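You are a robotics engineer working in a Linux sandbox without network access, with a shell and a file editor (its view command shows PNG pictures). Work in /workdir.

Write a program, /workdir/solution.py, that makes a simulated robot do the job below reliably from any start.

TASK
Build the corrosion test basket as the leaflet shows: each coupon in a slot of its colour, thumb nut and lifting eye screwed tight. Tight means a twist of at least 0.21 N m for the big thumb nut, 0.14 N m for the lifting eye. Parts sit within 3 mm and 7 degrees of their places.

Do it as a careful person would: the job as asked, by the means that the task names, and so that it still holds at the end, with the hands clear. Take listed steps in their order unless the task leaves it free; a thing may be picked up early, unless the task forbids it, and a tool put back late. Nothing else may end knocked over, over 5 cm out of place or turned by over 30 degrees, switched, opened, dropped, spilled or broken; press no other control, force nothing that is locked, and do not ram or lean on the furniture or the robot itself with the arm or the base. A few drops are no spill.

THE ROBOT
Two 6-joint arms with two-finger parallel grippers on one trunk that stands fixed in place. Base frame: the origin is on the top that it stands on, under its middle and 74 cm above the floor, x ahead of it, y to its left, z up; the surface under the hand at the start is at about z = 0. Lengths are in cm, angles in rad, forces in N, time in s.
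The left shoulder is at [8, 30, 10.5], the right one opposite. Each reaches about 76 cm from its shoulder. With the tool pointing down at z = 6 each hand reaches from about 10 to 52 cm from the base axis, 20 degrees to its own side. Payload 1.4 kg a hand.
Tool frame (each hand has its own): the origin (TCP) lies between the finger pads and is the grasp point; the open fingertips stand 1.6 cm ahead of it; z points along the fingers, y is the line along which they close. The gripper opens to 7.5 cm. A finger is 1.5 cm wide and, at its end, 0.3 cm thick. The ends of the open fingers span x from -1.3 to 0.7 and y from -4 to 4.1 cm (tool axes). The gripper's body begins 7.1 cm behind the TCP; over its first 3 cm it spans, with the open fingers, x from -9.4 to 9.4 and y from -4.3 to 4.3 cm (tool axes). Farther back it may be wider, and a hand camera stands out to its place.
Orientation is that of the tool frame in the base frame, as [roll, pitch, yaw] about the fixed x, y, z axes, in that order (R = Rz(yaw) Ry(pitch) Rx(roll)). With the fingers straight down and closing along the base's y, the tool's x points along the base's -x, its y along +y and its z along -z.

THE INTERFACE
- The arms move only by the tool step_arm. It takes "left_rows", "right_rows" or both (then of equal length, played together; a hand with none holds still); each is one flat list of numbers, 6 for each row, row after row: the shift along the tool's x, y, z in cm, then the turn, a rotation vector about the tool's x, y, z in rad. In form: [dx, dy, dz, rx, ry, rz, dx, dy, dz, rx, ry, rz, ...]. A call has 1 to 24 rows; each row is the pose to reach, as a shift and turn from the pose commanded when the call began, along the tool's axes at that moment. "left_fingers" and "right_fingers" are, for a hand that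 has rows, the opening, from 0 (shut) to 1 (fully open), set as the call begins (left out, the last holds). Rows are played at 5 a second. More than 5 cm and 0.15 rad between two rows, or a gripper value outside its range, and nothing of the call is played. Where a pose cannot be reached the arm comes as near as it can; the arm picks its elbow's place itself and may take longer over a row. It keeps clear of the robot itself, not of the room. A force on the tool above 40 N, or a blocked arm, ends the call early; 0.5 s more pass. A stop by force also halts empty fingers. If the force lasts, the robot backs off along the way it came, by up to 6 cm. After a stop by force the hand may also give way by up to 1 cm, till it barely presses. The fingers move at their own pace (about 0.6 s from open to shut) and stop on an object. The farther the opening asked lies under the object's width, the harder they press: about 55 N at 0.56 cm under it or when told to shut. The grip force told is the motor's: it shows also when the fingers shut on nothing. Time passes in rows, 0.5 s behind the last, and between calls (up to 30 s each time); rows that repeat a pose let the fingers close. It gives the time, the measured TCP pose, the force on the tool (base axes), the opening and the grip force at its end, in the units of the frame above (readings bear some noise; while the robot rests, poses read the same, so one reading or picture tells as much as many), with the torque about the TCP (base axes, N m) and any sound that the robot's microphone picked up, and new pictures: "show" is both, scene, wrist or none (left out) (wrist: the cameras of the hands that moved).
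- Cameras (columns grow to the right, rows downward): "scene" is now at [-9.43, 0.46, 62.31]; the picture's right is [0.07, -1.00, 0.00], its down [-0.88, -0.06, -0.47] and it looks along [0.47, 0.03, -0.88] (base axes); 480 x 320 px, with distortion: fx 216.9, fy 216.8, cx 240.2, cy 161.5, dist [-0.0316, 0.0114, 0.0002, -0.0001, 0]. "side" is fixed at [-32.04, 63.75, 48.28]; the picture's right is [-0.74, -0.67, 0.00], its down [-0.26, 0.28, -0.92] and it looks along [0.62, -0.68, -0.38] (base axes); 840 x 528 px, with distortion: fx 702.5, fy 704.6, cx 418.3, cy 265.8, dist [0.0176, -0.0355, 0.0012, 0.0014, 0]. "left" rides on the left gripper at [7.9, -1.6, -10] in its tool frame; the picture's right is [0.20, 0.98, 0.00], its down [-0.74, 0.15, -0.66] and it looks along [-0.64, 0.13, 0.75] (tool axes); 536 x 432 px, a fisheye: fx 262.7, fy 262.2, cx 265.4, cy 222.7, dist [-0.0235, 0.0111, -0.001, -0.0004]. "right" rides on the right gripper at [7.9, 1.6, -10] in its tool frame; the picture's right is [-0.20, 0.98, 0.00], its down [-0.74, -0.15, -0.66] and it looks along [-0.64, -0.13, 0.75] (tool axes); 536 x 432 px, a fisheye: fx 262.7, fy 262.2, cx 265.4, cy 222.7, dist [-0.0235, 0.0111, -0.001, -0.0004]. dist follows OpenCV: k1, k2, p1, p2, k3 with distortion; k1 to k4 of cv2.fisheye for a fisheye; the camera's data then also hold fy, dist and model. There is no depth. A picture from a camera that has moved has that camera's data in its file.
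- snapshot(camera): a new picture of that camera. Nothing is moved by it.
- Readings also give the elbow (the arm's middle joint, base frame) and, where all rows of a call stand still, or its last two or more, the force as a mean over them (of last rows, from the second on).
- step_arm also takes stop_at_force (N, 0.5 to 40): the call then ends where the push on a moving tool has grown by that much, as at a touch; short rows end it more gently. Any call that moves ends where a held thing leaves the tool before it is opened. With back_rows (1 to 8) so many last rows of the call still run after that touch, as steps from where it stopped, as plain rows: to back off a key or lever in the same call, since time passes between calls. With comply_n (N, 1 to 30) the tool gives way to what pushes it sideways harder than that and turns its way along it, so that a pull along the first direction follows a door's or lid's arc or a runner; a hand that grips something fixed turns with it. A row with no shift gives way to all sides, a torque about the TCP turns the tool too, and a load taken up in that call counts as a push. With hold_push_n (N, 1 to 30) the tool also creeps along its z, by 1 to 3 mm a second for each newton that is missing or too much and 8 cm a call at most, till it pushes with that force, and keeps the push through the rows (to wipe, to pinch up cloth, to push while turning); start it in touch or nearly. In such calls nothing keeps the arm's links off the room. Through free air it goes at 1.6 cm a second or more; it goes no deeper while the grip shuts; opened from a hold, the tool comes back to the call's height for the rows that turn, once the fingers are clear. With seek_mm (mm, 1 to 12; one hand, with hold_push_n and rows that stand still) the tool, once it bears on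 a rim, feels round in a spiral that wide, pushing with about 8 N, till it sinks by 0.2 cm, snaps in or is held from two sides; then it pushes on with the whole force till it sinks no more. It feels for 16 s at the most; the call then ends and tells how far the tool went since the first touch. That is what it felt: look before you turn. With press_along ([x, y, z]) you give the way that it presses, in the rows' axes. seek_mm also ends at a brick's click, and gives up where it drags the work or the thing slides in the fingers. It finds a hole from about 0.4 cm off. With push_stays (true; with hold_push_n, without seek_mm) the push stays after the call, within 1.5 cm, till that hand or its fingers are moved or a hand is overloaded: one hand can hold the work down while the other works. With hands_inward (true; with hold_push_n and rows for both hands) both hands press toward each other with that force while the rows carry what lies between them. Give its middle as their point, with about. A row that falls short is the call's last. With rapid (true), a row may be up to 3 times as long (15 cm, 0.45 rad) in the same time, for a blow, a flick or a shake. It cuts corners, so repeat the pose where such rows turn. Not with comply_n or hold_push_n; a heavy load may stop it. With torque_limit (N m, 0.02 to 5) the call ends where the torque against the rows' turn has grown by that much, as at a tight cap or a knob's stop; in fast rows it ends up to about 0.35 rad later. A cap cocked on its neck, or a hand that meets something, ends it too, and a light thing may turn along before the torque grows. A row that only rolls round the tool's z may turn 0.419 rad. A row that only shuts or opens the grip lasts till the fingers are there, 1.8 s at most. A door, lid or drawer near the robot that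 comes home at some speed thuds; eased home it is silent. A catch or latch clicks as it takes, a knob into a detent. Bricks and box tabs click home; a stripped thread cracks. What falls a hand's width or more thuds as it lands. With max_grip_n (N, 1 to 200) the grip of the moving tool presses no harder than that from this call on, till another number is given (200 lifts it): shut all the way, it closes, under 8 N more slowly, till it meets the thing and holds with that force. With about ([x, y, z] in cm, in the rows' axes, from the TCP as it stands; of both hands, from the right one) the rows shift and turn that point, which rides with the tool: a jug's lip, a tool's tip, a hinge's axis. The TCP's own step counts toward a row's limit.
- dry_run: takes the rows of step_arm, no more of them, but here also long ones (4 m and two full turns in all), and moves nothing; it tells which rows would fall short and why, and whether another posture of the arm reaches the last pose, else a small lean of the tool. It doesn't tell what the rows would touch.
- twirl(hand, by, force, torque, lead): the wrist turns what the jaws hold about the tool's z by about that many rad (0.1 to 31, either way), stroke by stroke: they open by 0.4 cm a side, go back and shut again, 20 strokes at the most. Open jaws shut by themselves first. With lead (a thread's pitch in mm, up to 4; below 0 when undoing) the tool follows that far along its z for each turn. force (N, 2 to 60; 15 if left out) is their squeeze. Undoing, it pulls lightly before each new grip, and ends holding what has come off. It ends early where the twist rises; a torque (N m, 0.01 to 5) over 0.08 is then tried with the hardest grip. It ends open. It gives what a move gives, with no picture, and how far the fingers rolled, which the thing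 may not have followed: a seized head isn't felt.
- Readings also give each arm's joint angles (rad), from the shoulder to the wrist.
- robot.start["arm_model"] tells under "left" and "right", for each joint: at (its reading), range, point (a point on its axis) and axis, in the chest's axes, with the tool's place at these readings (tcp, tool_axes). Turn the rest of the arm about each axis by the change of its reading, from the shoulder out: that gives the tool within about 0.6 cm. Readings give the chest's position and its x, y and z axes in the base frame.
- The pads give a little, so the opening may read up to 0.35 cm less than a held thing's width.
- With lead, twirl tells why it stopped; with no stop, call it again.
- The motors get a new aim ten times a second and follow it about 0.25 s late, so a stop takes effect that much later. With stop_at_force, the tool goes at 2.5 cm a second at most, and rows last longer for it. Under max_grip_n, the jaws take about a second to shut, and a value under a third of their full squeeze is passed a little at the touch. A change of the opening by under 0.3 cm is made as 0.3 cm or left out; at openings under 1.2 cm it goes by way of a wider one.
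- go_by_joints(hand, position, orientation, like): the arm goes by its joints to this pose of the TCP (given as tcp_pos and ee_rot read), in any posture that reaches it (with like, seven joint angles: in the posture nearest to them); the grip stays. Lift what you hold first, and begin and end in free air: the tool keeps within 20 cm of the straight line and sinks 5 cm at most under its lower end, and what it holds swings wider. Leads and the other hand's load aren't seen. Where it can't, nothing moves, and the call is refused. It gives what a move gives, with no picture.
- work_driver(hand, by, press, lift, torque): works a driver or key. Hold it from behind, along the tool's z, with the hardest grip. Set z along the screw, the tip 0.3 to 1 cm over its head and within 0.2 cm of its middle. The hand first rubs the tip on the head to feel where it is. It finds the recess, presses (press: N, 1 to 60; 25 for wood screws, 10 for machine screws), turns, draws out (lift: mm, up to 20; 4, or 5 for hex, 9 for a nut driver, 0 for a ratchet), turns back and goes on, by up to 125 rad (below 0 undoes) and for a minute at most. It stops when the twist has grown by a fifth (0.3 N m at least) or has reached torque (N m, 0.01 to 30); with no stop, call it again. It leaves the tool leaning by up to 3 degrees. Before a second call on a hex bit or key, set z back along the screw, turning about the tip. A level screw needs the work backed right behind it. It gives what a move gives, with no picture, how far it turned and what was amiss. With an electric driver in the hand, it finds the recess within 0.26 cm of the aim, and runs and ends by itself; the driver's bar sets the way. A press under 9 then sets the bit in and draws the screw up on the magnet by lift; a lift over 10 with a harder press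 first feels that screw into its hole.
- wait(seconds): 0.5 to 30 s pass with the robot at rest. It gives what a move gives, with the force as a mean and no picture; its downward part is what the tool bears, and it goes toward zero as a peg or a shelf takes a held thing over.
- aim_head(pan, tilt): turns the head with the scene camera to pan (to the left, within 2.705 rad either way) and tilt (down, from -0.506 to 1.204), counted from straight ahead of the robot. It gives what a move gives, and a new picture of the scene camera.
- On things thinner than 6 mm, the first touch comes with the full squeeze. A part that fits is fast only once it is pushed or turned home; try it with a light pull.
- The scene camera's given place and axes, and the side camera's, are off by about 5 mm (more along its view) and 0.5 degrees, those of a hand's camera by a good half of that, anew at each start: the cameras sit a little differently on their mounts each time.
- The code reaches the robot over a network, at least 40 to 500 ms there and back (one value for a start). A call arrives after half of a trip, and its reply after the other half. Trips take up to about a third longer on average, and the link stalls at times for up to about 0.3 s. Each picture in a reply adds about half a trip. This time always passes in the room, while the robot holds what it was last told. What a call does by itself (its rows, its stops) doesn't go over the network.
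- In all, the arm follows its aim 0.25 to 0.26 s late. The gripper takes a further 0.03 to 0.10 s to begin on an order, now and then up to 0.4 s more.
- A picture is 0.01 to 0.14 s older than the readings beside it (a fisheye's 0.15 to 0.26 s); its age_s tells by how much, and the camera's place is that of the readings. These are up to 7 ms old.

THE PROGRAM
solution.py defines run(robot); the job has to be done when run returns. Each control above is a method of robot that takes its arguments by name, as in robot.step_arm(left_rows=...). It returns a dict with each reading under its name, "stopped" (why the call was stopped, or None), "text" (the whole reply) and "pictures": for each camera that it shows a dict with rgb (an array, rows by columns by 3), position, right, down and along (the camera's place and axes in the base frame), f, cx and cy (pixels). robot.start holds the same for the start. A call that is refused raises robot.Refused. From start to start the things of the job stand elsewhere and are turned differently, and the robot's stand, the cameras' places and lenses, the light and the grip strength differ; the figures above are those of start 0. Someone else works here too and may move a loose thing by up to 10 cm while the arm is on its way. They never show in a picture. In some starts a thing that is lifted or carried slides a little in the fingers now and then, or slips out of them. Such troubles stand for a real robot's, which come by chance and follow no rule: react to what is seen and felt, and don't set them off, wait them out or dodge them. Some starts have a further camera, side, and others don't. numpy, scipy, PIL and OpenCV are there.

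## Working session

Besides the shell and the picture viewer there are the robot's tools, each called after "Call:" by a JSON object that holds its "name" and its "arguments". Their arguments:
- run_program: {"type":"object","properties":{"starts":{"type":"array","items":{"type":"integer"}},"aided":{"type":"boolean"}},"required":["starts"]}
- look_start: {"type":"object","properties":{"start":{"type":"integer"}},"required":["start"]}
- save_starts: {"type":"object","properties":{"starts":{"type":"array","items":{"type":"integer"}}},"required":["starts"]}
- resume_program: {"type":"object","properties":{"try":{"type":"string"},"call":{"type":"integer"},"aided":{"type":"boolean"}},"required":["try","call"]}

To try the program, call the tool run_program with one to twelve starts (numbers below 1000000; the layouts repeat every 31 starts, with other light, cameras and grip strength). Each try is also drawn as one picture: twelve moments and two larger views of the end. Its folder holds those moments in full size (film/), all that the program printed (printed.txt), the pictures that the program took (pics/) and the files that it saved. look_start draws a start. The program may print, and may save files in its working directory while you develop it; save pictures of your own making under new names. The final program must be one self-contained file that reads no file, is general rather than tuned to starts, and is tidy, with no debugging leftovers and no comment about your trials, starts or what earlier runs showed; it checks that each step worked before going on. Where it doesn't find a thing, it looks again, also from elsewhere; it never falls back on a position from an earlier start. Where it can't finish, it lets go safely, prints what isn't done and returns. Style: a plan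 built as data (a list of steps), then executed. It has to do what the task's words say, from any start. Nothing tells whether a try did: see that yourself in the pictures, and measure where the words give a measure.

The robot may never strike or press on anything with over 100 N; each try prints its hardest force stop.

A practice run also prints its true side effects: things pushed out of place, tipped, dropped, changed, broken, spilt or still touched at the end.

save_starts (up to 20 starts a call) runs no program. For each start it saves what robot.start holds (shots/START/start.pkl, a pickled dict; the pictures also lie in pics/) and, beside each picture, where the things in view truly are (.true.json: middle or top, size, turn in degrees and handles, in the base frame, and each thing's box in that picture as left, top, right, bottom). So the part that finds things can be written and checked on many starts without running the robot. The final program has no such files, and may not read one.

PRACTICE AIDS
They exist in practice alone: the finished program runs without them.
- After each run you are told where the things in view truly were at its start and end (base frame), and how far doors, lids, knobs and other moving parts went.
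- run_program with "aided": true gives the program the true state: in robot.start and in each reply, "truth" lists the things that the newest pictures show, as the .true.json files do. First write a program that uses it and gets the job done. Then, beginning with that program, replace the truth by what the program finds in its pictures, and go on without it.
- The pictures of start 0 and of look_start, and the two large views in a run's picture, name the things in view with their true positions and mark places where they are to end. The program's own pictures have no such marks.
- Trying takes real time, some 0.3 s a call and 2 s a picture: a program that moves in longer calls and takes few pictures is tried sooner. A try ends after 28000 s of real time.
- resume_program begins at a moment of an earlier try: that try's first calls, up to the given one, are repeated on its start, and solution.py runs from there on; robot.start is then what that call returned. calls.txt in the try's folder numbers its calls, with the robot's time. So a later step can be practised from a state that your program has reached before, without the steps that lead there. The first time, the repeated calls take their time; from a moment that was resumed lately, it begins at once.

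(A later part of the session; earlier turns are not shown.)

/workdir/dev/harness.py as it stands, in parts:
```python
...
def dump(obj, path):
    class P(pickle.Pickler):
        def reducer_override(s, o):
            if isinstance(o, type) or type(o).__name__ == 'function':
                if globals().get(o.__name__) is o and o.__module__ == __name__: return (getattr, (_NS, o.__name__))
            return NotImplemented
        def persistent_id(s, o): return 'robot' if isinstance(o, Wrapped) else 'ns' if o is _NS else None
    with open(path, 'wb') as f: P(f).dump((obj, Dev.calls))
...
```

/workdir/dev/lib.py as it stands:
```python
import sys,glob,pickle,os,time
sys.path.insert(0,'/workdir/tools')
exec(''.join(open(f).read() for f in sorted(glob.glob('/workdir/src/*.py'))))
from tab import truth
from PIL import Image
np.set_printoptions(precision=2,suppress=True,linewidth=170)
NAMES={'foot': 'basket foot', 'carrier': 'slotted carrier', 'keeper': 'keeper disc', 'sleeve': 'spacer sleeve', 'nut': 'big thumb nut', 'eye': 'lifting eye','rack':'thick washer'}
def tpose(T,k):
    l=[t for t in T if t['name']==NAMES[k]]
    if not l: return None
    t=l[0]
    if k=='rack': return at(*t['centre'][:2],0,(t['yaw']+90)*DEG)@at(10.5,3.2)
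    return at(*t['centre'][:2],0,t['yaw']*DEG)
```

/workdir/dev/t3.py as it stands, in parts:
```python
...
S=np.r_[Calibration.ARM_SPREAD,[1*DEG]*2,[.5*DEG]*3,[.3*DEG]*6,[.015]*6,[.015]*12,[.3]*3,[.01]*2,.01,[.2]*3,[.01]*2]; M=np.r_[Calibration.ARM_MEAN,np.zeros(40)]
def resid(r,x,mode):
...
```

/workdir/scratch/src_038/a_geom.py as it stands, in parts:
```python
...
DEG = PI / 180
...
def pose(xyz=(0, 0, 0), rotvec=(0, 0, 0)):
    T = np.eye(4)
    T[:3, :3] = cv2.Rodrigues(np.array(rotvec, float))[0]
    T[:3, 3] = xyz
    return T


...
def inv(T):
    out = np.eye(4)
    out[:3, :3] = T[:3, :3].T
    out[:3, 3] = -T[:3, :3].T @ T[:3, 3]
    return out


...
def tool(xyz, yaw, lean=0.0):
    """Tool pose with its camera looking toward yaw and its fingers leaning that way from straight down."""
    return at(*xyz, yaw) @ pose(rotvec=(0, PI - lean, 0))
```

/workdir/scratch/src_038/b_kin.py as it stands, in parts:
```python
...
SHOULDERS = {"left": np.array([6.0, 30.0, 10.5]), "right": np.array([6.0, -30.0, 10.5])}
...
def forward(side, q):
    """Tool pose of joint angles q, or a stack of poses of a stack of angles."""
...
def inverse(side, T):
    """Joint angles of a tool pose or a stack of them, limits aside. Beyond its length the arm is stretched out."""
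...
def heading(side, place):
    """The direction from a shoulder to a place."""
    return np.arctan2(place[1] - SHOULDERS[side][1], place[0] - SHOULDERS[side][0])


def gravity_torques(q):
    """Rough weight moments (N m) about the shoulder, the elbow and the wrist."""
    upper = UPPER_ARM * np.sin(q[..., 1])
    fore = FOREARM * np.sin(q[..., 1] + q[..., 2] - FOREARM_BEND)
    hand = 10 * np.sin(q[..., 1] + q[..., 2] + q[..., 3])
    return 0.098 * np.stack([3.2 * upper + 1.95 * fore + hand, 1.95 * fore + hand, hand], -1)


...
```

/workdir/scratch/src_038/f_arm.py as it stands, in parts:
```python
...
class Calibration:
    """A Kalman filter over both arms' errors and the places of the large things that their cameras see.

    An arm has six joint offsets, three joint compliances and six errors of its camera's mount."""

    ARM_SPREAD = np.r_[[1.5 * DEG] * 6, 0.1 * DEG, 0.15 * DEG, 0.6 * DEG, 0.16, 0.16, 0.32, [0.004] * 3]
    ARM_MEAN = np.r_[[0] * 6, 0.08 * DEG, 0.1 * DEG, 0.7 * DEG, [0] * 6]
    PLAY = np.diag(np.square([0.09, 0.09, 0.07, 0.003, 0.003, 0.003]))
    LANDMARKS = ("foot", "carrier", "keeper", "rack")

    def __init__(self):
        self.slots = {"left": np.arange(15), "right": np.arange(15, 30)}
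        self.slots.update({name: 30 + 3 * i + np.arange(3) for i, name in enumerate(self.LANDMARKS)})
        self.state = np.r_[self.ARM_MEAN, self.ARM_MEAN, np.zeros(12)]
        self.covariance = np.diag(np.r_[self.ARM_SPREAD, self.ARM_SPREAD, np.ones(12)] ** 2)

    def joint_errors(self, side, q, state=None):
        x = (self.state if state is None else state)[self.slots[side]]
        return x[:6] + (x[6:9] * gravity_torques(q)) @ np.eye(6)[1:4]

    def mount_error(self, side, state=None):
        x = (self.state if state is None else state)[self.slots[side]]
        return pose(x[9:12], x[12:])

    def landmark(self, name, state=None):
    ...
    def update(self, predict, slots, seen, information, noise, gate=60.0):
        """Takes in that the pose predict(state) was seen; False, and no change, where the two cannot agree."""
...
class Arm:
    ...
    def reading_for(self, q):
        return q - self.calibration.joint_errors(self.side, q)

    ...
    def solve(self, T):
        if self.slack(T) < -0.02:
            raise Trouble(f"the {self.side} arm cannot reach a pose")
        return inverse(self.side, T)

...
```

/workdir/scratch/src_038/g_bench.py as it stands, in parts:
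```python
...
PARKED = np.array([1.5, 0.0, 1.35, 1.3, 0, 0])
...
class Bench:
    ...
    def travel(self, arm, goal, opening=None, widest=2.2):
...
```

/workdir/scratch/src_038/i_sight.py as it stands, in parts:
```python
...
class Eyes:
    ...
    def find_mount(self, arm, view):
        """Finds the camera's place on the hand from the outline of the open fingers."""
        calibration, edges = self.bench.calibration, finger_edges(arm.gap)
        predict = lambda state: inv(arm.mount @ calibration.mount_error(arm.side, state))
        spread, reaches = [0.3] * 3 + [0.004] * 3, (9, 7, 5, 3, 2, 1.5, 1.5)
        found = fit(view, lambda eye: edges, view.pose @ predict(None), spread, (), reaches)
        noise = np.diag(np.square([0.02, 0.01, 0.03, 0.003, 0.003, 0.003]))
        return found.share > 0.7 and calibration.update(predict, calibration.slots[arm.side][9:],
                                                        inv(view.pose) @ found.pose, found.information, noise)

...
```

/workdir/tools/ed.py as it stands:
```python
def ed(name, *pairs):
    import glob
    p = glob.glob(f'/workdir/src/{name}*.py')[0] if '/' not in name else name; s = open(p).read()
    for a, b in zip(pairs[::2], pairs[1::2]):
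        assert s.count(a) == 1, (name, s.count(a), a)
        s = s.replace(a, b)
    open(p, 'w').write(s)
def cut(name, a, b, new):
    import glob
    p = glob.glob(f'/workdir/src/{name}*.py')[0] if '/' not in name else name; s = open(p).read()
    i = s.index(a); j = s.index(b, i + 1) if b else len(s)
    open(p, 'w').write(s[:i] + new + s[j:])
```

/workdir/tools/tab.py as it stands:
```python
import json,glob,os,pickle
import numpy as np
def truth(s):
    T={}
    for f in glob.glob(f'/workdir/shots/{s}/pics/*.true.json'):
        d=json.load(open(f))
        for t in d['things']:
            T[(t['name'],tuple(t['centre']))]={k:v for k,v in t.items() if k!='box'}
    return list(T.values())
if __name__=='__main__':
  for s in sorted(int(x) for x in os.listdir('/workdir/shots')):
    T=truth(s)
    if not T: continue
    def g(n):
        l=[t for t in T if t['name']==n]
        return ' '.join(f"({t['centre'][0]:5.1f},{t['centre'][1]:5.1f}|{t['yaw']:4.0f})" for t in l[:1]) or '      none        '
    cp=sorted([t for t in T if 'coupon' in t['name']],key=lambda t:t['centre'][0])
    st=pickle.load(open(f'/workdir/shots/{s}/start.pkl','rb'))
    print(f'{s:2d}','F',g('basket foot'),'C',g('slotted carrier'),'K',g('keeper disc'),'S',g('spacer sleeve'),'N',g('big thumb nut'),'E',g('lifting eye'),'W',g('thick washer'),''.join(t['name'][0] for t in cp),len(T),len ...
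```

```bash
cd /workdir && cat dev/off.py dev/t5.py dev/t7.py dev/trace.py; grep -n "forward(\|inverse(" src/*.py
```

```text
# offline replay of saved sightings: exec this, then see_case(run, n)
import sys,glob,os
os.environ['OFFLINE']='1'
exec(''.join(open(f).read() for f in sorted(glob.glob('/workdir/src/*.py'))+['/workdir/dev/harness.py','/workdir/dev/trace.py']))
os.makedirs('/workdir/runs/000_off',exist_ok=True); os.chdir('/workdir/runs/000_off'); Dev.logf=sys.stdout
def rundir(r): return sorted(glob.glob(f'/workdir/runs/*{r}'))[-1]
def case(r,n):
    eyes,arm,view,thing,Dev.truth=load_state(f'{rundir(r)}/sees/{n}.pkl',None)
    for t in eyes.bench.things.values(): t.edges,t.shape=KINDS[t.kind]
    for a in eyes.bench.arms.values(): a.__dict__.setdefault('shunned',[])
    return eyes,arm,view,thing
def state(r,n):
    b=load_state(f'{rundir(r)}/states/{n}.pkl',None)
    for t in b.things.values(): t.edges,t.shape=KINDS[t.kind]
    return b
if __name__=='__main__' and len(sys.argv)>2 and sys.argv[0].endswith('off.py'):
    for n in sys.argv[2:]:
        eyes,arm,view,thing=case(sys.argv[1],n); eyes.see(arm,view,thing)
exec(open('/workdir/dev/off.py').read().split("if __name__")[0])
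Dev.logf=open(os.devnull,'w'); run=sys.argv[1]; side=sys.argv[2]
_u=Calibration.update
def upd(self,predict,slots,seen,information,noise,gate=60.0):
    n=np.linalg.inv(information+1e-3*np.eye(6))+noise; J=self.jacobian(predict,slots); s=twist(inv(predict(self.state))@seen)
    m=s@np.linalg.solve(J@self.covariance@J.T+n,s); r=_u(self,predict,slots,seen,information,noise,gate); M.append((round(m),r)); return r
Calibration.update=upd
for f in sorted(int(os.path.basename(p)[:-4]) for p in glob.glob(rundir(run)+'/sees/*.pkl')):
    eyes,arm,view,thing=case(run,f); M=[]
    if arm.side!=side or thing.root.name not in Calibration.LANDMARKS or thing.held or f>int(sys.argv[3]): continue
    c=eyes.bench.calibration; sp=eyes.spread(arm,landmark=thing.root.name)
    eyes.see(arm,view,thing); x=c.state[c.slots[side]]
    print(f,thing.root.name,'q',arm.read.round(1),'off',(x[:9]/DEG).round(1),x[9:12],(x[12:]/DEG).round(1),'sp',(sp[3:5]/DEG).round(1),M)
exec(open('/workdir/dev/t3.py').read().split("for mode in (sys")[0])
S[47:49]=.02; S[44:47]=.5
mode='base'
for name,side,rs in data[int(sys.argv[1])::2]:
    rs=[r for r in rs if r['load']!=3.3]
    idx=np.r_[0:15,44:49]
    def full(y): x=M.copy(); x[idx]+=S[idx]*y; return x
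    fun=lambda y: np.r_[np.concatenate([r['W']@resid(r,full(y),mode)[0] for r in rs]),y]
    sol=least_squares(fun,np.zeros(len(idx)),loss='soft_l1',max_nfev=8); x=full(sol.x)
    sd=np.sqrt(np.diag(np.linalg.inv(sol.jac.T@sol.jac)))*S[idx]
    print(name,side[0],len(rs),round(sol.cost),(x[:9]/DEG).round(1),x[44:47],x[47:49]/DEG,'+-',sd[15:18],sd[18:]/DEG)

# ---- tracing
def _desc(x):
    if isinstance(x, Thing): return x.name
    if isinstance(x, Arm): return x.side
    if isinstance(x, Step): return f'<{x.action} {x.part}>'
    if isinstance(x, Grip): return f'grip({x.merit:.1f} {x.arm.side if x.arm else None} w{x.handle.width if x.arm else 0} lean {np.arcsin(-x.hold[2, 0]) / DEG if x.arm else 0:.0f}/{180 - tilt_of(x.hold) / DEG if x.arm else 0:.0f} to {x.bearer.name if x.bearer else None})'
    if isinstance(x, np.ndarray): return str(x[:3, 3]) if x.shape == (4, 4) else str(x) if x.size < 8 else '..'
    if isinstance(x, (list, tuple)): return '[' + ','.join(_desc(y) for y in x[:4]) + ']'
    if isinstance(x, float): return f'{x:.2f}'
    if isinstance(x, (View, Survey)): return ''
    return str(x)
Dev.depth = 0
def _trace(cls, name, after=None, enter=True):
    f = getattr(cls, name)
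    def g(self, *a, **k):
        if enter: log('.' * Dev.depth + name, *[_desc(x) for x in a])
        Dev.depth += 1
        try: r = f(self, *a, **k)
        finally: Dev.depth -= 1
        if after: log('.' * Dev.depth + '=' + name, _desc(r), after(self, *a))
        return r
    setattr(cls, name, g)
def nearest_truth(thing):
    names = [TRUE_NAMES[thing.kind]] if thing.kind in TRUE_NAMES else ['guard rod'] if thing.kind == 'guard' else [c + ' coupon' for c in ('copper', 'brass', 'steel')] if thing.kind == 'coupon' else []
    l = [t for n in names for t in Dev.truth.get(n, [])]
    return min(l, key=lambda t: norm(np.array(t['centre']) - thing.middle)) if l else None
def where(thing):
    T = thing.pose; s = f'{thing.name} est {T[:3, 3]} yaw {yaw_of(T) / DEG:.1f} tilt {tilt_of(T) / DEG:.1f}'
    if isinstance(thing.bearer, Arm): s += f' inhand {thing.local[:3, 3]}'
    elif thing.bearer: s += f' local {tw(thing.local)}'
    t = nearest_truth(thing)
    if t: s += f" TRUE {t['centre']} z0 {t['foot_top_z'][0]} yaw {t['yaw']} tilt {t['tilt']}"
    return s
def armline(arm):
    T = arm.pose
    return f'tcp {T[:3, 3]} lean {180 - tilt_of(T) / DEG:.0f} gap {arm.gap} F {arm.force} lag {np.round((arm.aim - arm.read) * 1000).astype(int)}'
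for _n in ('survey', 'look_at', 'locate', 'review', 'fetch', 'take_aim', 'insert', 'put_down', 'hunt', 'fit', 'stand', 'screw', 'recover', 'seek', 'acquaint'): _trace(Builder, _n)
_trace(Builder, 'pick', lambda s, t, g: armline(g.arm))
_trace(Builder, 'inspect', lambda s, t, xy: where(t))
_trace(Silhouettes, 'find', lambda s, *a: '', False)
_trace(Builder, 'let_go')
_trace(Builder, 'push_to', lambda s, arm, t, seat, h, p: f'to {h:.2f} rel {tw(inv(seat) @ t.pose)} F {arm.force}', False)
_trace(Eyes, 'see', lambda s, arm, v, t: arm.side + ' ' + where(t), False)
_trace(Arm, 'settle', lambda s, T, p=AXIS, *a: f'miss {s.miss(T, p)} rot {tw(inv(T) @ s.pose)[3:]} droop {np.round(s.droop * 1000).astype(int)}', False)
_trace(Builder, 'enter', lambda s, arm, t, seat, h: f'{t.name} at {t.height_over(seat) - h:.2f}', False)
_trace(Arm, 'fingers', lambda s, *a: armline(s), False)
_trace(Bench, 'route', lambda s, arm, goal, *a: f'{arm.side} to {goal[:3, 3]} lean {180 - tilt_of(goal) / DEG:.0f}', False)
_trace(Builder, 'sweep', lambda s, arm, *a: armline(arm) + f' M {arm.torque[2]} tw {arm.twisting():.2f}', False)
_trace(Planner, 'station', lambda s, *a: '', False)
_ti = Trouble.__init__
def _tinit(s, *a): _ti(s, *a); log('TROUBLE', *a)
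Trouble.__init__ = _tinit
View.__getstate__ = lambda s: {**s.__dict__, 'rgb': cv2.imencode('.png', s.rgb.astype(np.uint8))[1]}
View.__setstate__ = lambda s, d: s.__dict__.update({**d, 'rgb': cv2.imdecode(d['rgb'], 1).astype(np.float32)})
_see = Eyes.see
def _see_saved(self, arm, view, thing):
    if sys._getframe(1).f_code.co_name != 'see' and not os.environ.get('OFFLINE'):
        os.makedirs('sees', exist_ok=True); c, self.bench.clutter = self.bench.clutter, None
        dump((self, arm, view, thing, Dev.truth), f'sees/{Dev.n + 1}.pkl'); self.bench.clutter = c
    return _see(self, arm, view, thing)
Eyes.see = _see_saved
src/b_kin.py:13:def forward(side, q):
src/b_kin.py:28:def inverse(side, T):
src/f_arm.py:81:        self.mount = inv(forward(side, self.read)) @ View(robot.start["pictures"][side]).pose
src/f_arm.py:90:        self.read = inverse(self.side, T)
src/f_arm.py:101:        return forward(self.side, self.joints)
src/f_arm.py:105:        return forward(self.side, q) @ self.mount @ self.calibration.mount_error(self.side, state)
src/f_arm.py:119:        q = self.reading_for(inverse(self.side, T))
src/f_arm.py:128:        return inverse(self.side, T)
src/f_arm.py:134:            poses = forward(self.side, rows)
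src/f_arm.py:148:            chunk, back = rows[first:first + 24], inv(forward(self.side, self.aim))
src/f_arm.py:149:            flat = [float(x) for T in forward(self.side, chunk) for x in twist(back @ T)]
src/f_arm.py:164:        heights = forward(self.side, (path[:, None] + 1e-4 * np.eye(7, 6)).reshape(-1, 6))[:, 2, 3].reshape(-1, 7)
src/g_bench.py:99:        ends = forward(arm.side, [first, last])
src/g_bench.py:104:            poses = forward(arm.side, np.linspace(a, b, count))
src/g_bench.py:115:                    return [inverse(arm.side, raised)]
src/g_bench.py:122:            return [inverse(arm.side, T)] if arm.slack(T) > 0.05 else []
src/g_bench.py:189:            self.travel(arm, forward(arm.side, PARKED * [1 if arm.side == "left" else -1, 1, 1, 1, 1, 1]), widest=3.0)
```

```bash
cd /workdir && cat dev/t3.py dev/t2.py; ls scratch/cal_*.pkl | wc -l; nproc; cat dev/harness.py | head -120
```

```text
exec(open('/workdir/dev/lib.py').read())
from scipy.optimize import least_squares
def jac_z(side,q,point):
    Ts=forward(side,q+1e-4*np.eye(7,6)); z=np.array([apply(T,point)[2] for T in Ts]); return (z[:6]-z[6])/1e-4/100
def feats(r):
    q=r['read']; g=gravity_torques(q)
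    hand=jac_z(r['side'],q,np.array([-4.4,0,-11.]))*9.8
    load=jac_z(r['side'],q,np.array([0,0,1.]))*r['load']
    return g,hand,load
def errors(r,x,mode):
    g,hand,load=r['f']; e=x[:6].copy(); e[1:4]+=x[6:9]*g
    if 'load' in mode: e[1:4]+=-x[6:9]*load[1:4]
    if 'w5' in mode: e[4]+=-x[15]*(hand[4]+load[4]); e[5]+=-x[16]*(hand[5]+load[5])
    if 'bl' in mode: e[3:6]+=-x[17:20]*np.tanh((hand+load)[3:6]/0.05)
    if 'lag' in mode: e+=x[20:26]*np.clip((r['aim']-r['read'])/0.005,-1,1)
    if 'gain' in mode: e+=x[26:32]*(r['read']-[0,.4,1.3,1.2,0,0])
    if 'sin' in mode: e+=x[32:38]*np.sin(r['read'])+x[38:44]*np.cos(r['read'])
    return e
S=np.r_[Calibration.ARM_SPREAD,[1*DEG]*2,[.5*DEG]*3,[.3*DEG]*6,[.015]*6,[.015]*12,[.3]*3,[.01]*2,.01,[.2]*3,[.01]*2]; M=np.r_[Calibration.ARM_MEAN,np.zeros(40)]
def resid(r,x,mode):
    cam=forward(r['side'],r['read']+errors(r,x,mode))@r['mount']@pose(x[9:12],x[12:15])
    seen=r['seen'].copy()
    if 'base' in mode: cam=pose(SHOULDERS[r['side']]+x[44:47]*([0,0,0] if 'tilt' in mode else [0,0,1] if 'zz' in mode else 1),[*x[47:49],0])@pose(-SHOULDERS[r['side']])@cam
    if 'scale' in mode: seen[2,3]*=1+x[49]
    if 'flange' in mode:
        q=r['read']+errors(r,x,mode); F=forward(r['side'],q); F0=forward(r['side'],q*[1,1,1,1,1,0]); cam=F0@pose(x[50:53],[*x[53:55],0])@inv(F0)@cam
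    T=cam@seen; G=at(*T[:2,3],0,yaw_of(T))
    if r['true'] is not None: G[:2,3]=r['true'][:2,3]
    d=twist(inv(T)@G); return d,T
data=[]
for f in sorted(glob.glob('/workdir/scratch/cal_*.pkl')):
    R=pickle.load(open(f,'rb'))
    for r in R:
        r['f']=feats(r); C=np.linalg.inv(r['info']+1e-3*np.eye(6))+Calibration.PLAY; r['W']=np.linalg.cholesky(np.linalg.inv(C)).T
    for side in('left','right'):
        rs=[r for r in R if r['side']==side]
        if len(rs)>12: data.append((f[-12:-4],side,rs))
for mode in (sys.argv[1:] or ['']):
    out=[];xs=[]
    for name,side,rs in data:
        fun=lambda y: np.r_[np.concatenate([r['W']@resid(r,M+S*y,mode)[0] for r in rs]),y]
        sol=least_squares(fun,np.zeros(len(S)),loss='soft_l1',max_nfev=6)
        res=np.array([resid(r,M+S*sol.x,mode)[0]/[1,1,1,DEG,DEG,DEG] for r in rs])[:,:5]; out.append((sol.cost,np.sqrt((res**2).mean(0)),np.abs(res).max(0))); xs.append(M+S*sol.x)
        if name=='start151': print(name,side,len(rs),round(sol.cost),out[-1][1],out[-1][2])
    print(repr(mode),'cost',round(sum(o[0] for o in out)),'rms',np.mean([o[1] for o in out],0),'mean/sd',[(i,round(float(np.mean(xs,0)[i]/S[i]),1),round(float(np.std(xs,0)[i]/S[i]),1)) for i in range(15,len(S)) if np.std(xs,0)[i]/S[i]>.01],flush=True)
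# collects free fits of foot and rack (camera-relative), with joint readings, for batch tests of the error model
exec(open('/workdir/dev/off.py').read().split("if __name__")[0])
import pickle
Dev.logf=open(os.devnull,'w')
def free_fit(eyes,arm,view,thing):
    family=eyes.bench.family(thing)
    shown=[m for m in family if thing.name=='rack' or m.kind in Calibration.LANDMARKS]
    model,screens=eyes.model(thing.pose,shown,family),eyes.screens(arm,family)
    T=thing.pose; way=view.pose[:3,3]-T[:3,3]; axis=np.cross(UP,way); axis/=norm(axis)
    out=[]
    for a in (0,):
        G=T.copy(); G[:3,:3]=pose(rotvec=axis*a*DEG)[:3,:3]@T[:3,:3]
        out.append(fit(view,model,G,[.5,.5,.5,.03,.03,.05],screens,(3,2,1.5,1.5)))
    return max(out,key=lambda f:f.count)
for r in sys.argv[1:]:
  for d in sorted(glob.glob(f'/workdir/runs/{r}')):
    run=d.split('/')[-1]; res=[]
    for f in sorted(int(os.path.basename(p)[:-4]) for p in glob.glob(d+'/sees/*.pkl')):
        eyes,arm,view,thing=case(run,f); thing=thing.root
        if thing.name not in('foot','rack') or thing.held: continue
        if any(m.kind in('nut','eye') for m in eyes.bench.family(thing)): break
        if not eyes.see(arm,view,thing): continue
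        b=free_fit(eyes,arm,view,thing)
        if thing.name=='foot': t=true_pose('foot')
        else:
            t=None
        res.append(dict(n=f,side=arm.side,read=arm.read,mount=arm.mount,load=arm.load,name=thing.name,seen=inv(view.pose)@b.pose,info=b.information,est=b.pose,true=t,aim=arm.aim,state=eyes.bench.calibration.state.copy()))
    pickle.dump(res,open(f'/workdir/scratch/cal_{run}.pkl','wb')); print(run,len(res),flush=True)
20
2


# ======== development harness (not part of the final program) ========
import os, pickle, time, traceback, sys
from PIL import Image
np.set_printoptions(precision=2, suppress=True, linewidth=170)
class Dev:
    calls = 0; t = 0; truth = {}; n = 0; logf = None; reply = None
def log(*a):
    if Dev.logf is None: Dev.logf = open('log.txt', 'w')
    print(f'[{Dev.calls:4d} {Dev.t:6.1f}]', *a, file=Dev.logf, flush=True)
def tw(T): return twist(T) * [1, 1, 1, 57.3, 57.3, 57.3]
class Wrapped:
    def __init__(s, robot): s.r = robot; s.start = robot.start; s.Refused = robot.Refused; s.note(robot.start)
    def note(s, r):
        Dev.t = r.get('time_s', Dev.t); Dev.reply = r
        for t in r.get('truth') or []: Dev.truth.setdefault(t['name'], []); 
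        if r.get('truth'):
            for n in {t['name'] for t in r['truth']}: Dev.truth[n] = [t for t in r['truth'] if t['name'] == n]
    def __getattr__(s, name):
        def call(**kw):
            r = getattr(s.r, name)(**kw); Dev.calls += 1; s.note(r)
            extra = [l for l in r['text'].split('\n') if not any(l.startswith(p) for p in ('time_s', 'left_', 'right_', 'chest', 'head', 'left joints', 'right joints', 'pictures', 'truth'))]
            if r.get('stopped') or (extra and name != 'snapshot'): log('  !', name, r.get('stopped'), '|', ' / '.join(extra)[:500])
            return r
        return call
_fit = fit
def fit(view, model, guess, spread, screens=(), *a, **k):
    f = _fit(view, model, guess, spread, screens, *a, **k)
    who = sys._getframe(1); label = who.f_code.co_name + '_' + str(who.f_locals.get('name') or getattr(who.f_locals.get('thing'), 'name', '')).replace(' ', '')
    Dev.n += 1
    log(f'  fit{Dev.n} {label} share {f.share:.2f} n {f.count} moved', tw(inv(guess) @ f.pose))
    try:
        e = placed(inv(view.pose) @ f.pose, visible_edges(view, model, f.pose, screens))
        uv, _, off, h = find_edges(view, e, 1.5)
        lo = np.maximum(uv.min(0) - 20, 0).astype(int); hi = np.minimum(uv.max(0) + 20, view.rgb.shape[1::-1]).astype(int)
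        sc = min(8, 520 / max(hi - lo))
        im = cv2.resize(view.rgb[lo[1]:hi[1], lo[0]:hi[0]].astype(np.uint8), None, fx=sc, fy=sc, interpolation=cv2.INTER_CUBIC)
        for p, ok in zip(uv, (h > 5) & (abs(off) < .6)):
            q = (p - lo + .5) * sc - .5
            cv2.circle(im, (int(q[0] * 16), int(q[1] * 16)), 18, (0, 255, 0) if ok else (255, 0, 255), -1, cv2.LINE_AA, 4)
        cv2.putText(im, f'{Dev.n} {label}', (3, 14), 0, .5, (255, 255, 0), 1)
        os.makedirs('fits', exist_ok=True); Image.fromarray(im).save(f'fits/{Dev.n:03d}.jpg', quality=88)
    except Exception as ex: log('  no overlay', ex)
    return f
class _P(pickle.Pickler):
    def persistent_id(s, o): return 'robot' if isinstance(o, Wrapped) else None
def dump(obj, path):
    class P(pickle.Pickler):
        def reducer_override(s, o):
            if isinstance(o, type) or type(o).__name__ == 'function':
                if globals().get(o.__name__) is o and o.__module__ == __name__: return (getattr, (_NS, o.__name__))
            return NotImplemented
        def persistent_id(s, o): return 'robot' if isinstance(o, Wrapped) else 'ns' if o is _NS else None
    with open(path, 'wb') as f: P(f).dump((obj, Dev.calls))
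def save_state(obj, tag=''):
    os.makedirs('states', exist_ok=True); dump(obj, f'states/{Dev.calls}.pkl'); log('STATE', Dev.calls, tag)
class _NSC:
    def __getattr__(s, n): return globals()[n]
_NS = _NSC()
def load_state(path, robot):
    class U(pickle.Unpickler):
        def persistent_load(s, pid): return robot if pid == 'robot' else _NS
    obj, Dev.calls = U(open(path, 'rb')).load()
    return obj
TRUE_NAMES = {'foot': 'basket foot', 'carrier': 'slotted carrier', 'keeper': 'keeper disc', 'sleeve': 'spacer sleeve', 'nut': 'big thumb nut', 'eye': 'lifting eye', 'washer': 'thick washer'}
def true_pose(name):
    if name == 'rack':
        w = Dev.truth['thick washer'][0]; yaw = (w['yaw'] + 90) * DEG
        return at(*w['centre'][:2], 0, yaw) @ at(10.5, 3.2)
    t = Dev.truth[TRUE_NAMES[name]][0]
    return at(*t['centre'][:2], t['foot_top_z'][0], t['yaw'] * DEG)
def truth_line(*names):
    return '; '.join(f"{n} {t['centre']} yaw {t['yaw']} tilt {t['tilt']}" for n in names for t in Dev.truth.get(TRUE_NAMES.get(n, n), []))
```

```bash
cd /workdir && (time python3 dev/t7.py 0 > scratch/t7_0.txt 2>&1 &) ; time python3 dev/t7.py 1 > scratch/t7_1.txt 2>&1; sleep 5; cat scratch/t7_0.txt scratch/t7_1.txt
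```

```text
start130 l 21 25 [ 0.3  0.1 -0.2  1.6 -1.7 -1.   0.   0.1  0.3] [ 0.72  0.08 -0.25] [ 0.1  -0.26] +- [0.25 0.18 0.2 ] [0.22 0.19]
start133 r 35 47 [ 0.1 -0.2 -0.1  1.3 -1.   1.8  0.1  0.1  0.2] [ 0.52  0.37 -0.32] [-0.08 -0.91] +- [0.24 0.14 0.24] [0.11 0.11]
start135 r 27 60 [ 0.  -0.2 -0.2 -2.   1.4  2.2  0.   0.1  0.1] [-0.4  -0.27 -0.12] [-0.26 -0.08] +- [0.36 0.26 0.28] [0.13 0.15]
start140 r 37 98 [ 0.6 -0.6 -0.5 -0.6 -0.5 -3.2  0.1  0.1  0.7] [-0.22 -0.17 -0.03] [-0.02 -0.78] +- [0.43 0.21 0.29] [0.07 0.09]
start141 r 29 90 [-2.3  0.5  0.9  3.1  0.1  2.   0.   0.1  0.6] [0.55 0.4  0.54] [-0.29 -0.42] +- [0.78 0.29 0.49] [0.11 0.11]
start142 r 24 44 [ 1.6 -0.8 -0.8 -2.5  0.9 -1.3  0.1  0.1  0.6] [-0.39 -0.41 -0.44] [-0.15 -0.63] +- [0.64 0.22 0.42] [0.16 0.13]
start139 l 16 28 [0.4 0.1 0.1 0.7 0.4 1.8 0.  0.1 0.3] [ 0.12  0.08 -0.19] [ 0.27 -0.77] +- [0.34 0.19 0.19] [0.29 0.24]
start147 l 25 64 [ 2.2  0.1  0.7  2.1 -2.1  2.   0.   0.1  0.7] [0.66 0.25 0.1 ] [ 0.75 -0.58] +- [0.52 0.27 0.23] [0.23 0.18]
start148 l 23 32 [-0.2  0.   0.2 -0.2  1.6  0.7  0.   0.1  0.6] [ 0.05 -0.17 -0.01] [-0.02 -0.65] +- [0.32 0.19 0.2 ] [0.24 0.19]
start149 l 14 22 [ 1.   0.1  0.2 -0.9 -2.3 -1.9  0.   0.   0.4] [-0.33 -0.06 -0.  ] [ 0.4  -0.87] +- [0.26 0.13 0.25] [0.3  0.19]
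start150 l 31 91 [-0.5 -0.7 -0.4 -0.8  0.4 -0.5  0.1  0.1  0.7] [-0.2   0.02 -0.11] [ 0.13 -0.54] +- [0.2  0.19 0.17] [0.18 0.17]
start151 r 15 24 [ 0.   0.6  0.2 -0.8  0.5  3.9  0.   0.1  1. ] [ 0.06  0.15 -0.05] [-0.   -1.22] +- [0.4  0.24 0.31] [0.27 0.19]
start152 r 25 38 [ 0.  -0.1 -0.4 -1.1  1.6 -1.2  0.1  0.1  0.8] [-0.24 -0.4  -0.3 ] [-0.47 -0.92] +- [0.32 0.16 0.27] [0.1 0.1]
start153 r 13 46 [ 1.4 -1.3 -0.9 -2.8  0.3 -0.2  0.1  0.1  0.6] [-0.56 -0.5  -0.47] [-0.22 -0.45] +- [0.67 0.44 0.37] [0.23 0.21]
start154 r 17 39 [-0.6  0.1  0.2  0.9  0.3  1.3  0.1  0.1  0.7] [ 0.08 -0.04  0.15] [-0.59 -1.23] +- [0.44 0.26 0.3 ] [0.19 0.16]
start155 r 31 44 [-0.4 -0.4 -0.1 -0.6  2.4 -0.2  0.   0.1  0.7] [-0.06 -0.26 -0.07] [-0.44 -0.67] +- [0.34 0.18 0.26] [0.11 0.1 ]
start156 r 15 53 [ 1.1 -0.7 -0.7 -2.  -0.5 -1.6  0.1  0.1  0.6] [-0.27 -0.27 -0.29] [-0.66 -0.8 ] +- [0.49 0.28 0.26] [0.19 0.14]
start157 r 29 66 [ 0.6 -0.4 -1.  -1.3  1.8  0.5  0.1  0.   0.6] [-0.33 -0.22 -0.03] [-0.32 -1.18] +- [0.45 0.21 0.33] [0.14 0.12]
start130 r 22 36 [-0.5 -0.2  1.4  1.6 -0.7  0.1  0.1  0.1  0.2] [ 0.5   0.1  -0.01] [ 0.05 -1.07] +- [0.56 0.24 0.34] [0.13 0.11]
start135 l 17 16 [ 0.5 -0.2 -0.1  0.9 -1.   0.9  0.   0.1  0.5] [ 0.37  0.12 -0.09] [ 0.31 -0.45] +- [0.29 0.27 0.22] [0.24 0.25]
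start136 r 36 67 [ 0.6 -0.5 -0.5 -1.4  1.6  1.3  0.1  0.1  0.7] [-0.38 -0.29 -0.18] [-0.55 -0.6 ] +- [0.42 0.32 0.24] [0.07 0.09]
start141 l 13 15 [ 0.8 -0.1 -0.1  0.5 -0.9 -0.1  0.   0.   0.4] [-0.07  0.11 -0.1 ] [ 0.83 -0.48] +- [0.33 0.2  0.2 ] [0.32 0.26]
start142 l 16 22 [-1.9 -0.1 -0.1 -3.1  1.2 -0.3  0.   0.1  0.4] [-0.47 -0.03 -0.29] [-0.19 -0.56] +- [0.63 0.24 0.2 ] [0.2  0.16]
start143 l 34 88 [-0.3 -0.7 -0.1 -0.8 -0.4 -0.8  0.   0.1  0.6] [-0.21  0.04 -0.16] [-0.12 -0.24] +- [0.15 0.21 0.23] [0.14 0.14]
start139 r 26 35 [-1.   0.   0.6  0.3  1.9  1.7  0.   0.1  0.3] [ 0.23  0.05 -0.14] [-0.18 -1.08] +- [0.43 0.19 0.3 ] [0.16 0.12]
start147 r 20 64 [ 1.3 -0.5 -0.5 -0.3 -4.  -3.8  0.   0.1  0.5] [-0.21  0.12 -0.07] [-0.02 -0.23] +- [0.46 0.22 0.31] [0.21 0.15]
start148 r 24 60 [-0.6  0.3  0.6  1.4 -1.8  5.8  0.   0.1  0.7] [0.22 0.41 0.04] [-0.22 -0.71] +- [0.47 0.21 0.34] [0.19 0.13]
start149 r 28 50 [-0.3 -0.2  0.9  2.6 -2.2  1.   0.   0.1  0.5] [ 0.99  0.27 -0.2 ] [-0.63 -0.99] +- [0.35 0.15 0.3 ] [0.15 0.12]
start151 l 31 44 [ 0.7  0.6 -0.2  0.1 -0.1  4.6  0.1  0.1  0.2] [-0.15  0.07 -0.47] [ 0.16 -1.63] +- [0.24 0.23 0.17] [0.15 0.13]
start152 l 17 35 [-0.8 -0.1 -0.5 -2.2  0.  -0.6  0.1  0.1  0.5] [-0.53  0.08 -0.31] [ 0.53 -1.17] +- [0.32 0.23 0.25] [0.26 0.23]
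start153 l 34 42 [ 0.2  0.2  0.3 -1.7 -0.3  1.4  0.   0.1 -0.2] [-0.67 -0.05 -0.28] [ 0.05 -1.04] +- [0.2  0.23 0.19] [0.14 0.13]
start154 l 28 33 [ 0.5  0.1 -0.3 -1.3 -1.   0.4  0.   0.   0.1] [-0.7   0.07 -0.35] [ 0.34 -0.82] +- [0.1  0.13 0.2 ] [0.13 0.13]
start155 l 12 17 [ 0.5  0.   0.4  2.7  0.4 -1.5  0.   0.1  0.7] [1.11 0.19 0.03] [ 0.1  -0.04] +- [0.33 0.16 0.27] [0.43 0.33]
start156 l 29 48 [-1.6 -0.7 -0.6 -2.   2.  -3.5  0.   0.   0.4] [-0.61 -0.03 -0.17] [0.22 0.05] +- [0.24 0.25 0.24] [0.18 0.17]
start157 l 14 32 [ 0.4  0.   0.4 -2.  -1.9 -1.1  0.   0.1  0.2] [-0.47  0.35  0.01] [ 0.5  -1.02] +- [0.13 0.15 0.2 ] [0.25 0.21]
real	0m10.749s
user	0m10.526s
sys	0m0.088s

real	0m10.965s
user	0m10.445s
sys	0m0.092s
```

```bash
cd /workdir && cat > dev/t8.py <<'EOF'
exec(open('/workdir/dev/t3.py').read().split("for mode in (sys")[0])
S[47:49]=.02; S[44:47]=.8
mode='base'
np.set_printoptions(precision=2,suppress=True,linewidth=200)
X=[]
for name,side,rs in data:
    rs=[r for r in rs if r['load']!=3.3]
    idx=np.r_[0:15,44:49]
    def full(y): x=M.copy(); x[idx]+=S[idx]*y; return x
    fun=lambda y: np.r_[np.concatenate([r['W']@resid(r,full(y),mode)[0] for r in rs]),y]
    sol=least_squares(fun,np.zeros(len(idx)),loss='soft_l1',max_nfev=8); x=full(sol.x)
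    s=1 if side=='left' else -1
    B=pose(SHOULDERS[side]+x[44:47],[*x[47:49],0])@pose(-SHOULDERS[side])
    out=[]
    for p,lean in (((40,30*s,11),0),((30,10*s,6),0),((25,5*s,15),.6),((45,10*s,5),.5)):
        T=tool(p,heading(side,p),lean); q=inverse(side,T); e=x[:6].copy(); e[1:4]+=x[6:9]*gravity_torques(q)
        out.append((B@forward(side,q+e))[:3,3]-T[:3,3])
    print(name,side[0],np.ravel(out))
    X.append((side,x[idx],np.linalg.inv(sol.jac.T@sol.jac)*np.outer(S[idx],S[idx]),out))
pickle.dump(X,open('/workdir/scratch/basefits.pkl','wb'))
m=np.array([x[1] for x in X]); o=np.array([np.ravel(x[3]) for x in X])
sc=np.r_[[DEG]*9,1,1,1,[DEG]*3,1,1,1,DEG,DEG]
print('mean',m.mean(0)/sc);print('sd',m.std(0)/sc);print('post sd',np.mean([np.sqrt(np.diag(x[2])) for x in X],0)/sc);print('tcp',o.mean(0),o.std(0))
EOF
python3 dev/t8.py
```

```text
start130 l [-0.03 -0.23 -0.25 -0.08  0.43 -0.3  -0.01  0.58 -0.86 -0.17  0.27 -0.76]
start130 r [-0.81 -0.3  -0.22 -0.34 -1.31 -0.29 -0.02 -1.35 -1.23 -0.69 -1.15 -0.92]
start133 r [-0.29 -0.15  0.12  0.14 -0.61  0.01  0.25 -0.62 -0.51 -0.14 -0.57 -0.29]
start135 l [-0.19  0.09 -0.09 -0.19  0.39 -0.1  -0.2   0.52 -0.33 -0.35  0.45 -0.43]
start135 r [ 0.28  0.   -0.28 -0.08  0.36 -0.35 -0.28  0.42  0.11  0.01  0.26  0.03]
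start136 r [ 0.21  0.38  0.11 -0.25  0.63 -0.17 -0.72  0.52  0.19 -0.23  0.56  0.22]
start140 r [ 0.11  0.05  0.15 -0.17  0.29  0.06 -0.55  0.17  0.26 -0.24  0.24  0.36]
start141 l [-0.25  0.33  0.19 -0.06  0.43 -0.17 -0.12  0.36 -0.38 -0.09  0.63 -0.19]
start141 r [-1.13 -0.9   0.16 -0.17 -2.06  0.08  0.44 -2.05 -1.24 -0.6  -2.2  -0.99]
start142 l [ 0.3  -0.62 -0.03 -0.03 -1.18 -0.14 -0.61 -1.    0.42 -0.09 -1.17  0.57]
start142 r [ 0.36  0.73  0.   -0.39  1.18 -0.13 -1.12  0.85  0.5  -0.34  1.25  0.6 ]
start143 l [-0.05 -0.18 -0.16 -0.22 -0.3  -0.14 -0.44 -0.14  0.03 -0.3  -0.26 -0.01]
start139 l [-0.31  0.3   0.02 -0.09  0.59 -0.16 -0.06  0.56 -0.52 -0.16  0.58 -0.29]
start139 r [-0.2  -0.06 -0.06 -0.07 -0.46 -0.26 -0.06 -0.47 -0.71 -0.14 -0.55 -0.37]
start147 l [-0.58  0.39 -0.17 -0.34  1.38 -0.22 -0.02  1.52 -1.24 -0.61  1.44 -1.05]
start147 r [-0.25 -0.13  0.16 -0.   -0.    0.09 -0.16 -0.08  0.11 -0.27  0.04  0.2 ]
start148 l [-0.1   0.09 -0.12  0.06  0.23 -0.15  0.06  0.2  -0.31 -0.08  0.16 -0.18]
start148 r [-1.03 -0.74 -0.23  0.1  -1.12 -0.35  0.33 -1.15 -1.1  -0.42 -1.37 -0.92]
start149 l [-0.1   0.03  0.08 -0.1  -0.12 -0.16 -0.28 -0.2  -0.08 -0.08  0.18  0.05]
start149 r [-0.8  -1.15  0.39  0.23 -1.94  0.04  0.6  -1.81 -1.05 -0.25 -2.09 -0.58]
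start150 l [ 0.05 -0.04  0.11  0.01 -0.26  0.01 -0.28 -0.15  0.23 -0.11 -0.18  0.25]
start151 l [-0.34  0.11 -0.21 -0.23  0.27 -0.47 -0.36  0.19 -0.69 -0.24  0.41 -0.41]
start151 r [ 0.13  0.02  0.04  0.21  0.01 -0.25  0.05  0.1  -0.35  0.08 -0.07 -0.09]
start152 l [ 0.39 -0.6  -0.02  0.11 -1.03 -0.34 -0.4  -1.    0.08  0.06 -0.97  0.26]
start152 r [ 0.08  0.22 -0.07 -0.25  0.34 -0.39 -0.67  0.26 -0.19 -0.2   0.22 -0.04]
start153 l [-0.19 -0.11 -0.3  -0.32 -0.35 -0.45 -0.49 -0.51 -0.17 -0.24 -0.23 -0.08]
start153 r [ 0.93  0.98  0.29  0.25  1.73  0.18 -0.51  1.45  1.05  0.32  1.71  1.02]
start154 l [-0.09  0.06 -0.17 -0.28 -0.28 -0.37 -0.57 -0.35 -0.04 -0.25 -0.05 -0.03]
start154 r [-0.51 -0.4   0.34 -0.18 -0.88  0.01 -0.17 -0.84 -0.52 -0.41 -0.95 -0.24]
start155 l [-0.7   1.05 -0.37  0.03  1.75 -0.29  0.52  1.77 -1.15 -0.41  1.89 -1.17]
start155 r [-0.15 -0.03  0.1  -0.26  0.04 -0.12 -0.52 -0.06 -0.18 -0.26 -0.24  0.04]
start156 l [ 0.24 -0.04  0.1   0.2  -0.71 -0.08 -0.2  -0.69  0.49  0.07 -0.62  0.47]
start156 r [ 0.54  0.35 -0.13  0.16  0.81 -0.32 -0.32  0.71  0.2   0.12  0.77  0.18]
start157 l [-0.12  0.05  0.01 -0.26 -0.16 -0.31 -0.5  -0.28 -0.15 -0.16  0.05  0.14]
start157 r [ 0.28  0.64  0.66 -0.21  0.99  0.48 -0.82  0.75  0.91 -0.17  0.97  1.04]
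mean [ 0.07 -0.12 -0.07 -0.27 -0.08  0.31  0.05  0.08  0.5   0.05  0.07 -0.02 -0.    0.06  0.02 -0.1   0.01 -0.15 -0.02 -0.7 ]
sd [0.79 0.39 0.65 1.4  1.39 1.86 0.02 0.04 0.28 0.12 0.11 0.26 0.11 0.1  0.1  0.49 0.21 0.31 0.33 0.39]
post sd [0.82 0.49 0.89 0.61 0.14 0.36 0.03 0.13 0.34 0.08 0.11 0.11 0.08 0.18 0.2  0.43 0.25 0.3  0.2  0.17]
tcp [-0.12  0.01  0.   -0.09 -0.03 -0.16 -0.23 -0.05 -0.24 -0.2  -0.02 -0.1 ] [0.43 0.46 0.21 0.18 0.9  0.2  0.38 0.86 0.59 0.21 0.93 0.53]
```

```bash
cd /workdir && cat tools/ed.py | head -30; cat dev/lib.py; PYTHONPATH=tools python3 - <<'EOF'
from ed import *
cut('f_', '    An arm has six joint offsets', '    PLAY = ', '''    An arm has six joint offsets, three joint compliances, and six errors each of its camera's mount and its base."""

    ARM_SPREAD = np.r_[[1.5 * DEG] * 6, 0.1 * DEG, 0.15 * DEG, 0.5 * DEG,
                       0.16, 0.16, 0.32, [0.004] * 3, 0.45, 0.25, 0.25, 0.35 * DEG, 0.45 * DEG, 0]
    ARM_MEAN = np.r_[[0] * 6, 0.05 * DEG, 0.08 * DEG, 0.5 * DEG, [0] * 6, 0, 0, -0.15, 0, -0.7 * DEG, 0]
''')
ed('f_', '''        self.slots = {"left": np.arange(15), "right": np.arange(15, 30)}
        self.slots.update({name: 30 + 3 * i''', '''        self.slots = {"left": np.arange(21), "right": np.arange(21, 42)}
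        self.slots.update({name: 42 + 3 * i''',
'''        return pose(x[9:12], x[12:])
''', '''        return pose(x[9:12], x[12:15])

    def base_error(self, side, state=None):
        x = (self.state if state is None else state)[self.slots[side]]
        return pose(SHOULDERS[side] + x[15:18], x[18:]) @ pose(-SHOULDERS[side])
''',
'''        return forward(self.side, self.joints)

    def camera(self, state=None):
        q = self.read + self.calibration.joint_errors(self.side, self.read, state)
        return forward(self.side, q) @ self.mount @''', '''        return self.pose_at(self.joints)

    def pose_at(self, q, state=None):
        return self.calibration.base_error(self.side, state) @ forward(self.side, q)

    def joints_at(self, T):
        return inverse(self.side, inv(self.calibration.base_error(self.side)) @ T)

    def camera(self, state=None):
        q = self.read + self.calibration.joint_errors(self.side, self.read, state)
        return self.pose_at(q, state) @ self.mount @''',
'q = self.reading_for(inverse(self.side, T))', 'q = self.reading_for(self.joints_at(T))',
'''cannot reach a pose")
        return inverse(self.side, T)''', '''cannot reach a pose")
        return self.joints_at(T)''')
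ed('g_', 'ends = forward(arm.side, [first, last])', 'ends = arm.pose_at([first, last])',
'poses = forward(arm.side, np.linspace(a, b, count))', 'poses = arm.pose_at(np.linspace(a, b, count))',
'return [inverse(arm.side, raised)]', 'return [arm.joints_at(raised)]',
'return [inverse(arm.side, T)] if', 'return [arm.joints_at(T)] if',
'self.travel(arm, forward(arm.side, PARKED', 'self.travel(arm, arm.pose_at(PARKED')
ed('i_', 'calibration.slots[arm.side][9:],', 'calibration.slots[arm.side][9:15],')
EOF
diff -r src scratch/src_038
```

```text
def ed(name, *pairs):
    import glob
    p = glob.glob(f'/workdir/src/{name}*.py')[0] if '/' not in name else name; s = open(p).read()
    for a, b in zip(pairs[::2], pairs[1::2]):
        assert s.count(a) == 1, (name, s.count(a), a)
        s = s.replace(a, b)
    open(p, 'w').write(s)
def cut(name, a, b, new):
    import glob
    p = glob.glob(f'/workdir/src/{name}*.py')[0] if '/' not in name else name; s = open(p).read()
    i = s.index(a); j = s.index(b, i + 1) if b else len(s)
    open(p, 'w').write(s[:i] + new + s[j:])
import sys,glob,pickle,os,time
sys.path.insert(0,'/workdir/tools')
exec(''.join(open(f).read() for f in sorted(glob.glob('/workdir/src/*.py'))))
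from tab import truth
from PIL import Image
np.set_printoptions(precision=2,suppress=True,linewidth=170)
NAMES={'foot': 'basket foot', 'carrier': 'slotted carrier', 'keeper': 'keeper disc', 'sleeve': 'spacer sleeve', 'nut': 'big thumb nut', 'eye': 'lifting eye','rack':'thick washer'}
def tpose(T,k):
    l=[t for t in T if t['name']==NAMES[k]]
    if not l: return None
    t=l[0]
    if k=='rack': return at(*t['centre'][:2],0,(t['yaw']+90)*DEG)@at(10.5,3.2)
    return at(*t['centre'][:2],0,t['yaw']*DEG)
diff -r src/f_arm.py scratch/src_038/f_arm.py
10c10
<     An arm has six joint offsets, three joint compliances, and six errors each of its camera's mount and its base."""
---
>     An arm has six joint offsets, three joint compliances and six errors of its camera's mount."""
12,14c12,13
<     ARM_SPREAD = np.r_[[1.5 * DEG] * 6, 0.1 * DEG, 0.15 * DEG, 0.5 * DEG,
<                        0.16, 0.16, 0.32, [0.004] * 3, 0.45, 0.25, 0.25, 0.35 * DEG, 0.45 * DEG, 0]
<     ARM_MEAN = np.r_[[0] * 6, 0.05 * DEG, 0.08 * DEG, 0.5 * DEG, [0] * 6, 0, 0, -0.15, 0, -0.7 * DEG, 0]
---
>     ARM_SPREAD = np.r_[[1.5 * DEG] * 6, 0.1 * DEG, 0.15 * DEG, 0.6 * DEG, 0.16, 0.16, 0.32, [0.004] * 3]
>     ARM_MEAN = np.r_[[0] * 6, 0.08 * DEG, 0.1 * DEG, 0.7 * DEG, [0] * 6]
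19,20c18,19
<         self.slots = {"left": np.arange(21), "right": np.arange(21, 42)}
<         self.slots.update({name: 42 + 3 * i + np.arange(3) for i, name in enumerate(self.LANDMARKS)})
---
>         self.slots = {"left": np.arange(15), "right": np.arange(15, 30)}
>         self.slots.update({name: 30 + 3 * i + np.arange(3) for i, name in enumerate(self.LANDMARKS)})
30,34c29
<         return pose(x[9:12], x[12:15])
< 
<     def base_error(self, side, state=None):
<         x = (self.state if state is None else state)[self.slots[side]]
<         return pose(SHOULDERS[side] + x[15:18], x[18:]) @ pose(-SHOULDERS[side])
---
>         return pose(x[9:12], x[12:])
106,112c101
<         return self.pose_at(self.joints)
< 
<     def pose_at(self, q, state=None):
<         return self.calibration.base_error(self.side, state) @ forward(self.side, q)
< 
<     def joints_at(self, T):
<         return inverse(self.side, inv(self.calibration.base_error(self.side)) @ T)
---
>         return forward(self.side, self.joints)
116c105
<         return self.pose_at(q, state) @ self.mount @ self.calibration.mount_error(self.side, state)
---
>         return forward(self.side, q) @ self.mount @ self.calibration.mount_error(self.side, state)
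130c119
<         q = self.reading_for(self.joints_at(T))
---
>         q = self.reading_for(inverse(self.side, T))
139c128
<         return self.joints_at(T)
---
>         return inverse(self.side, T)
diff -r src/g_bench.py scratch/src_038/g_bench.py
99c99
<         ends = arm.pose_at([first, last])
---
>         ends = forward(arm.side, [first, last])
104c104
<             poses = arm.pose_at(np.linspace(a, b, count))
---
>             poses = forward(arm.side, np.linspace(a, b, count))
115c115
<                     return [arm.joints_at(raised)]
---
>                     return [inverse(arm.side, raised)]
122c122
<             return [arm.joints_at(T)] if arm.slack(T) > 0.05 else []
---
>             return [inverse(arm.side, T)] if arm.slack(T) > 0.05 else []
189c189
<             self.travel(arm, arm.pose_at(PARKED * [1 if arm.side == "left" else -1, 1, 1, 1, 1, 1]), widest=3.0)
---
>             self.travel(arm, forward(arm.side, PARKED * [1 if arm.side == "left" else -1, 1, 1, 1, 1, 1]), widest=3.0)
diff -r src/i_sight.py scratch/src_038/i_sight.py
77c77
<         return found.share > 0.7 and calibration.update(predict, calibration.slots[arm.side][9:15],
---
>         return found.share > 0.7 and calibration.update(predict, calibration.slots[arm.side][9:],
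```

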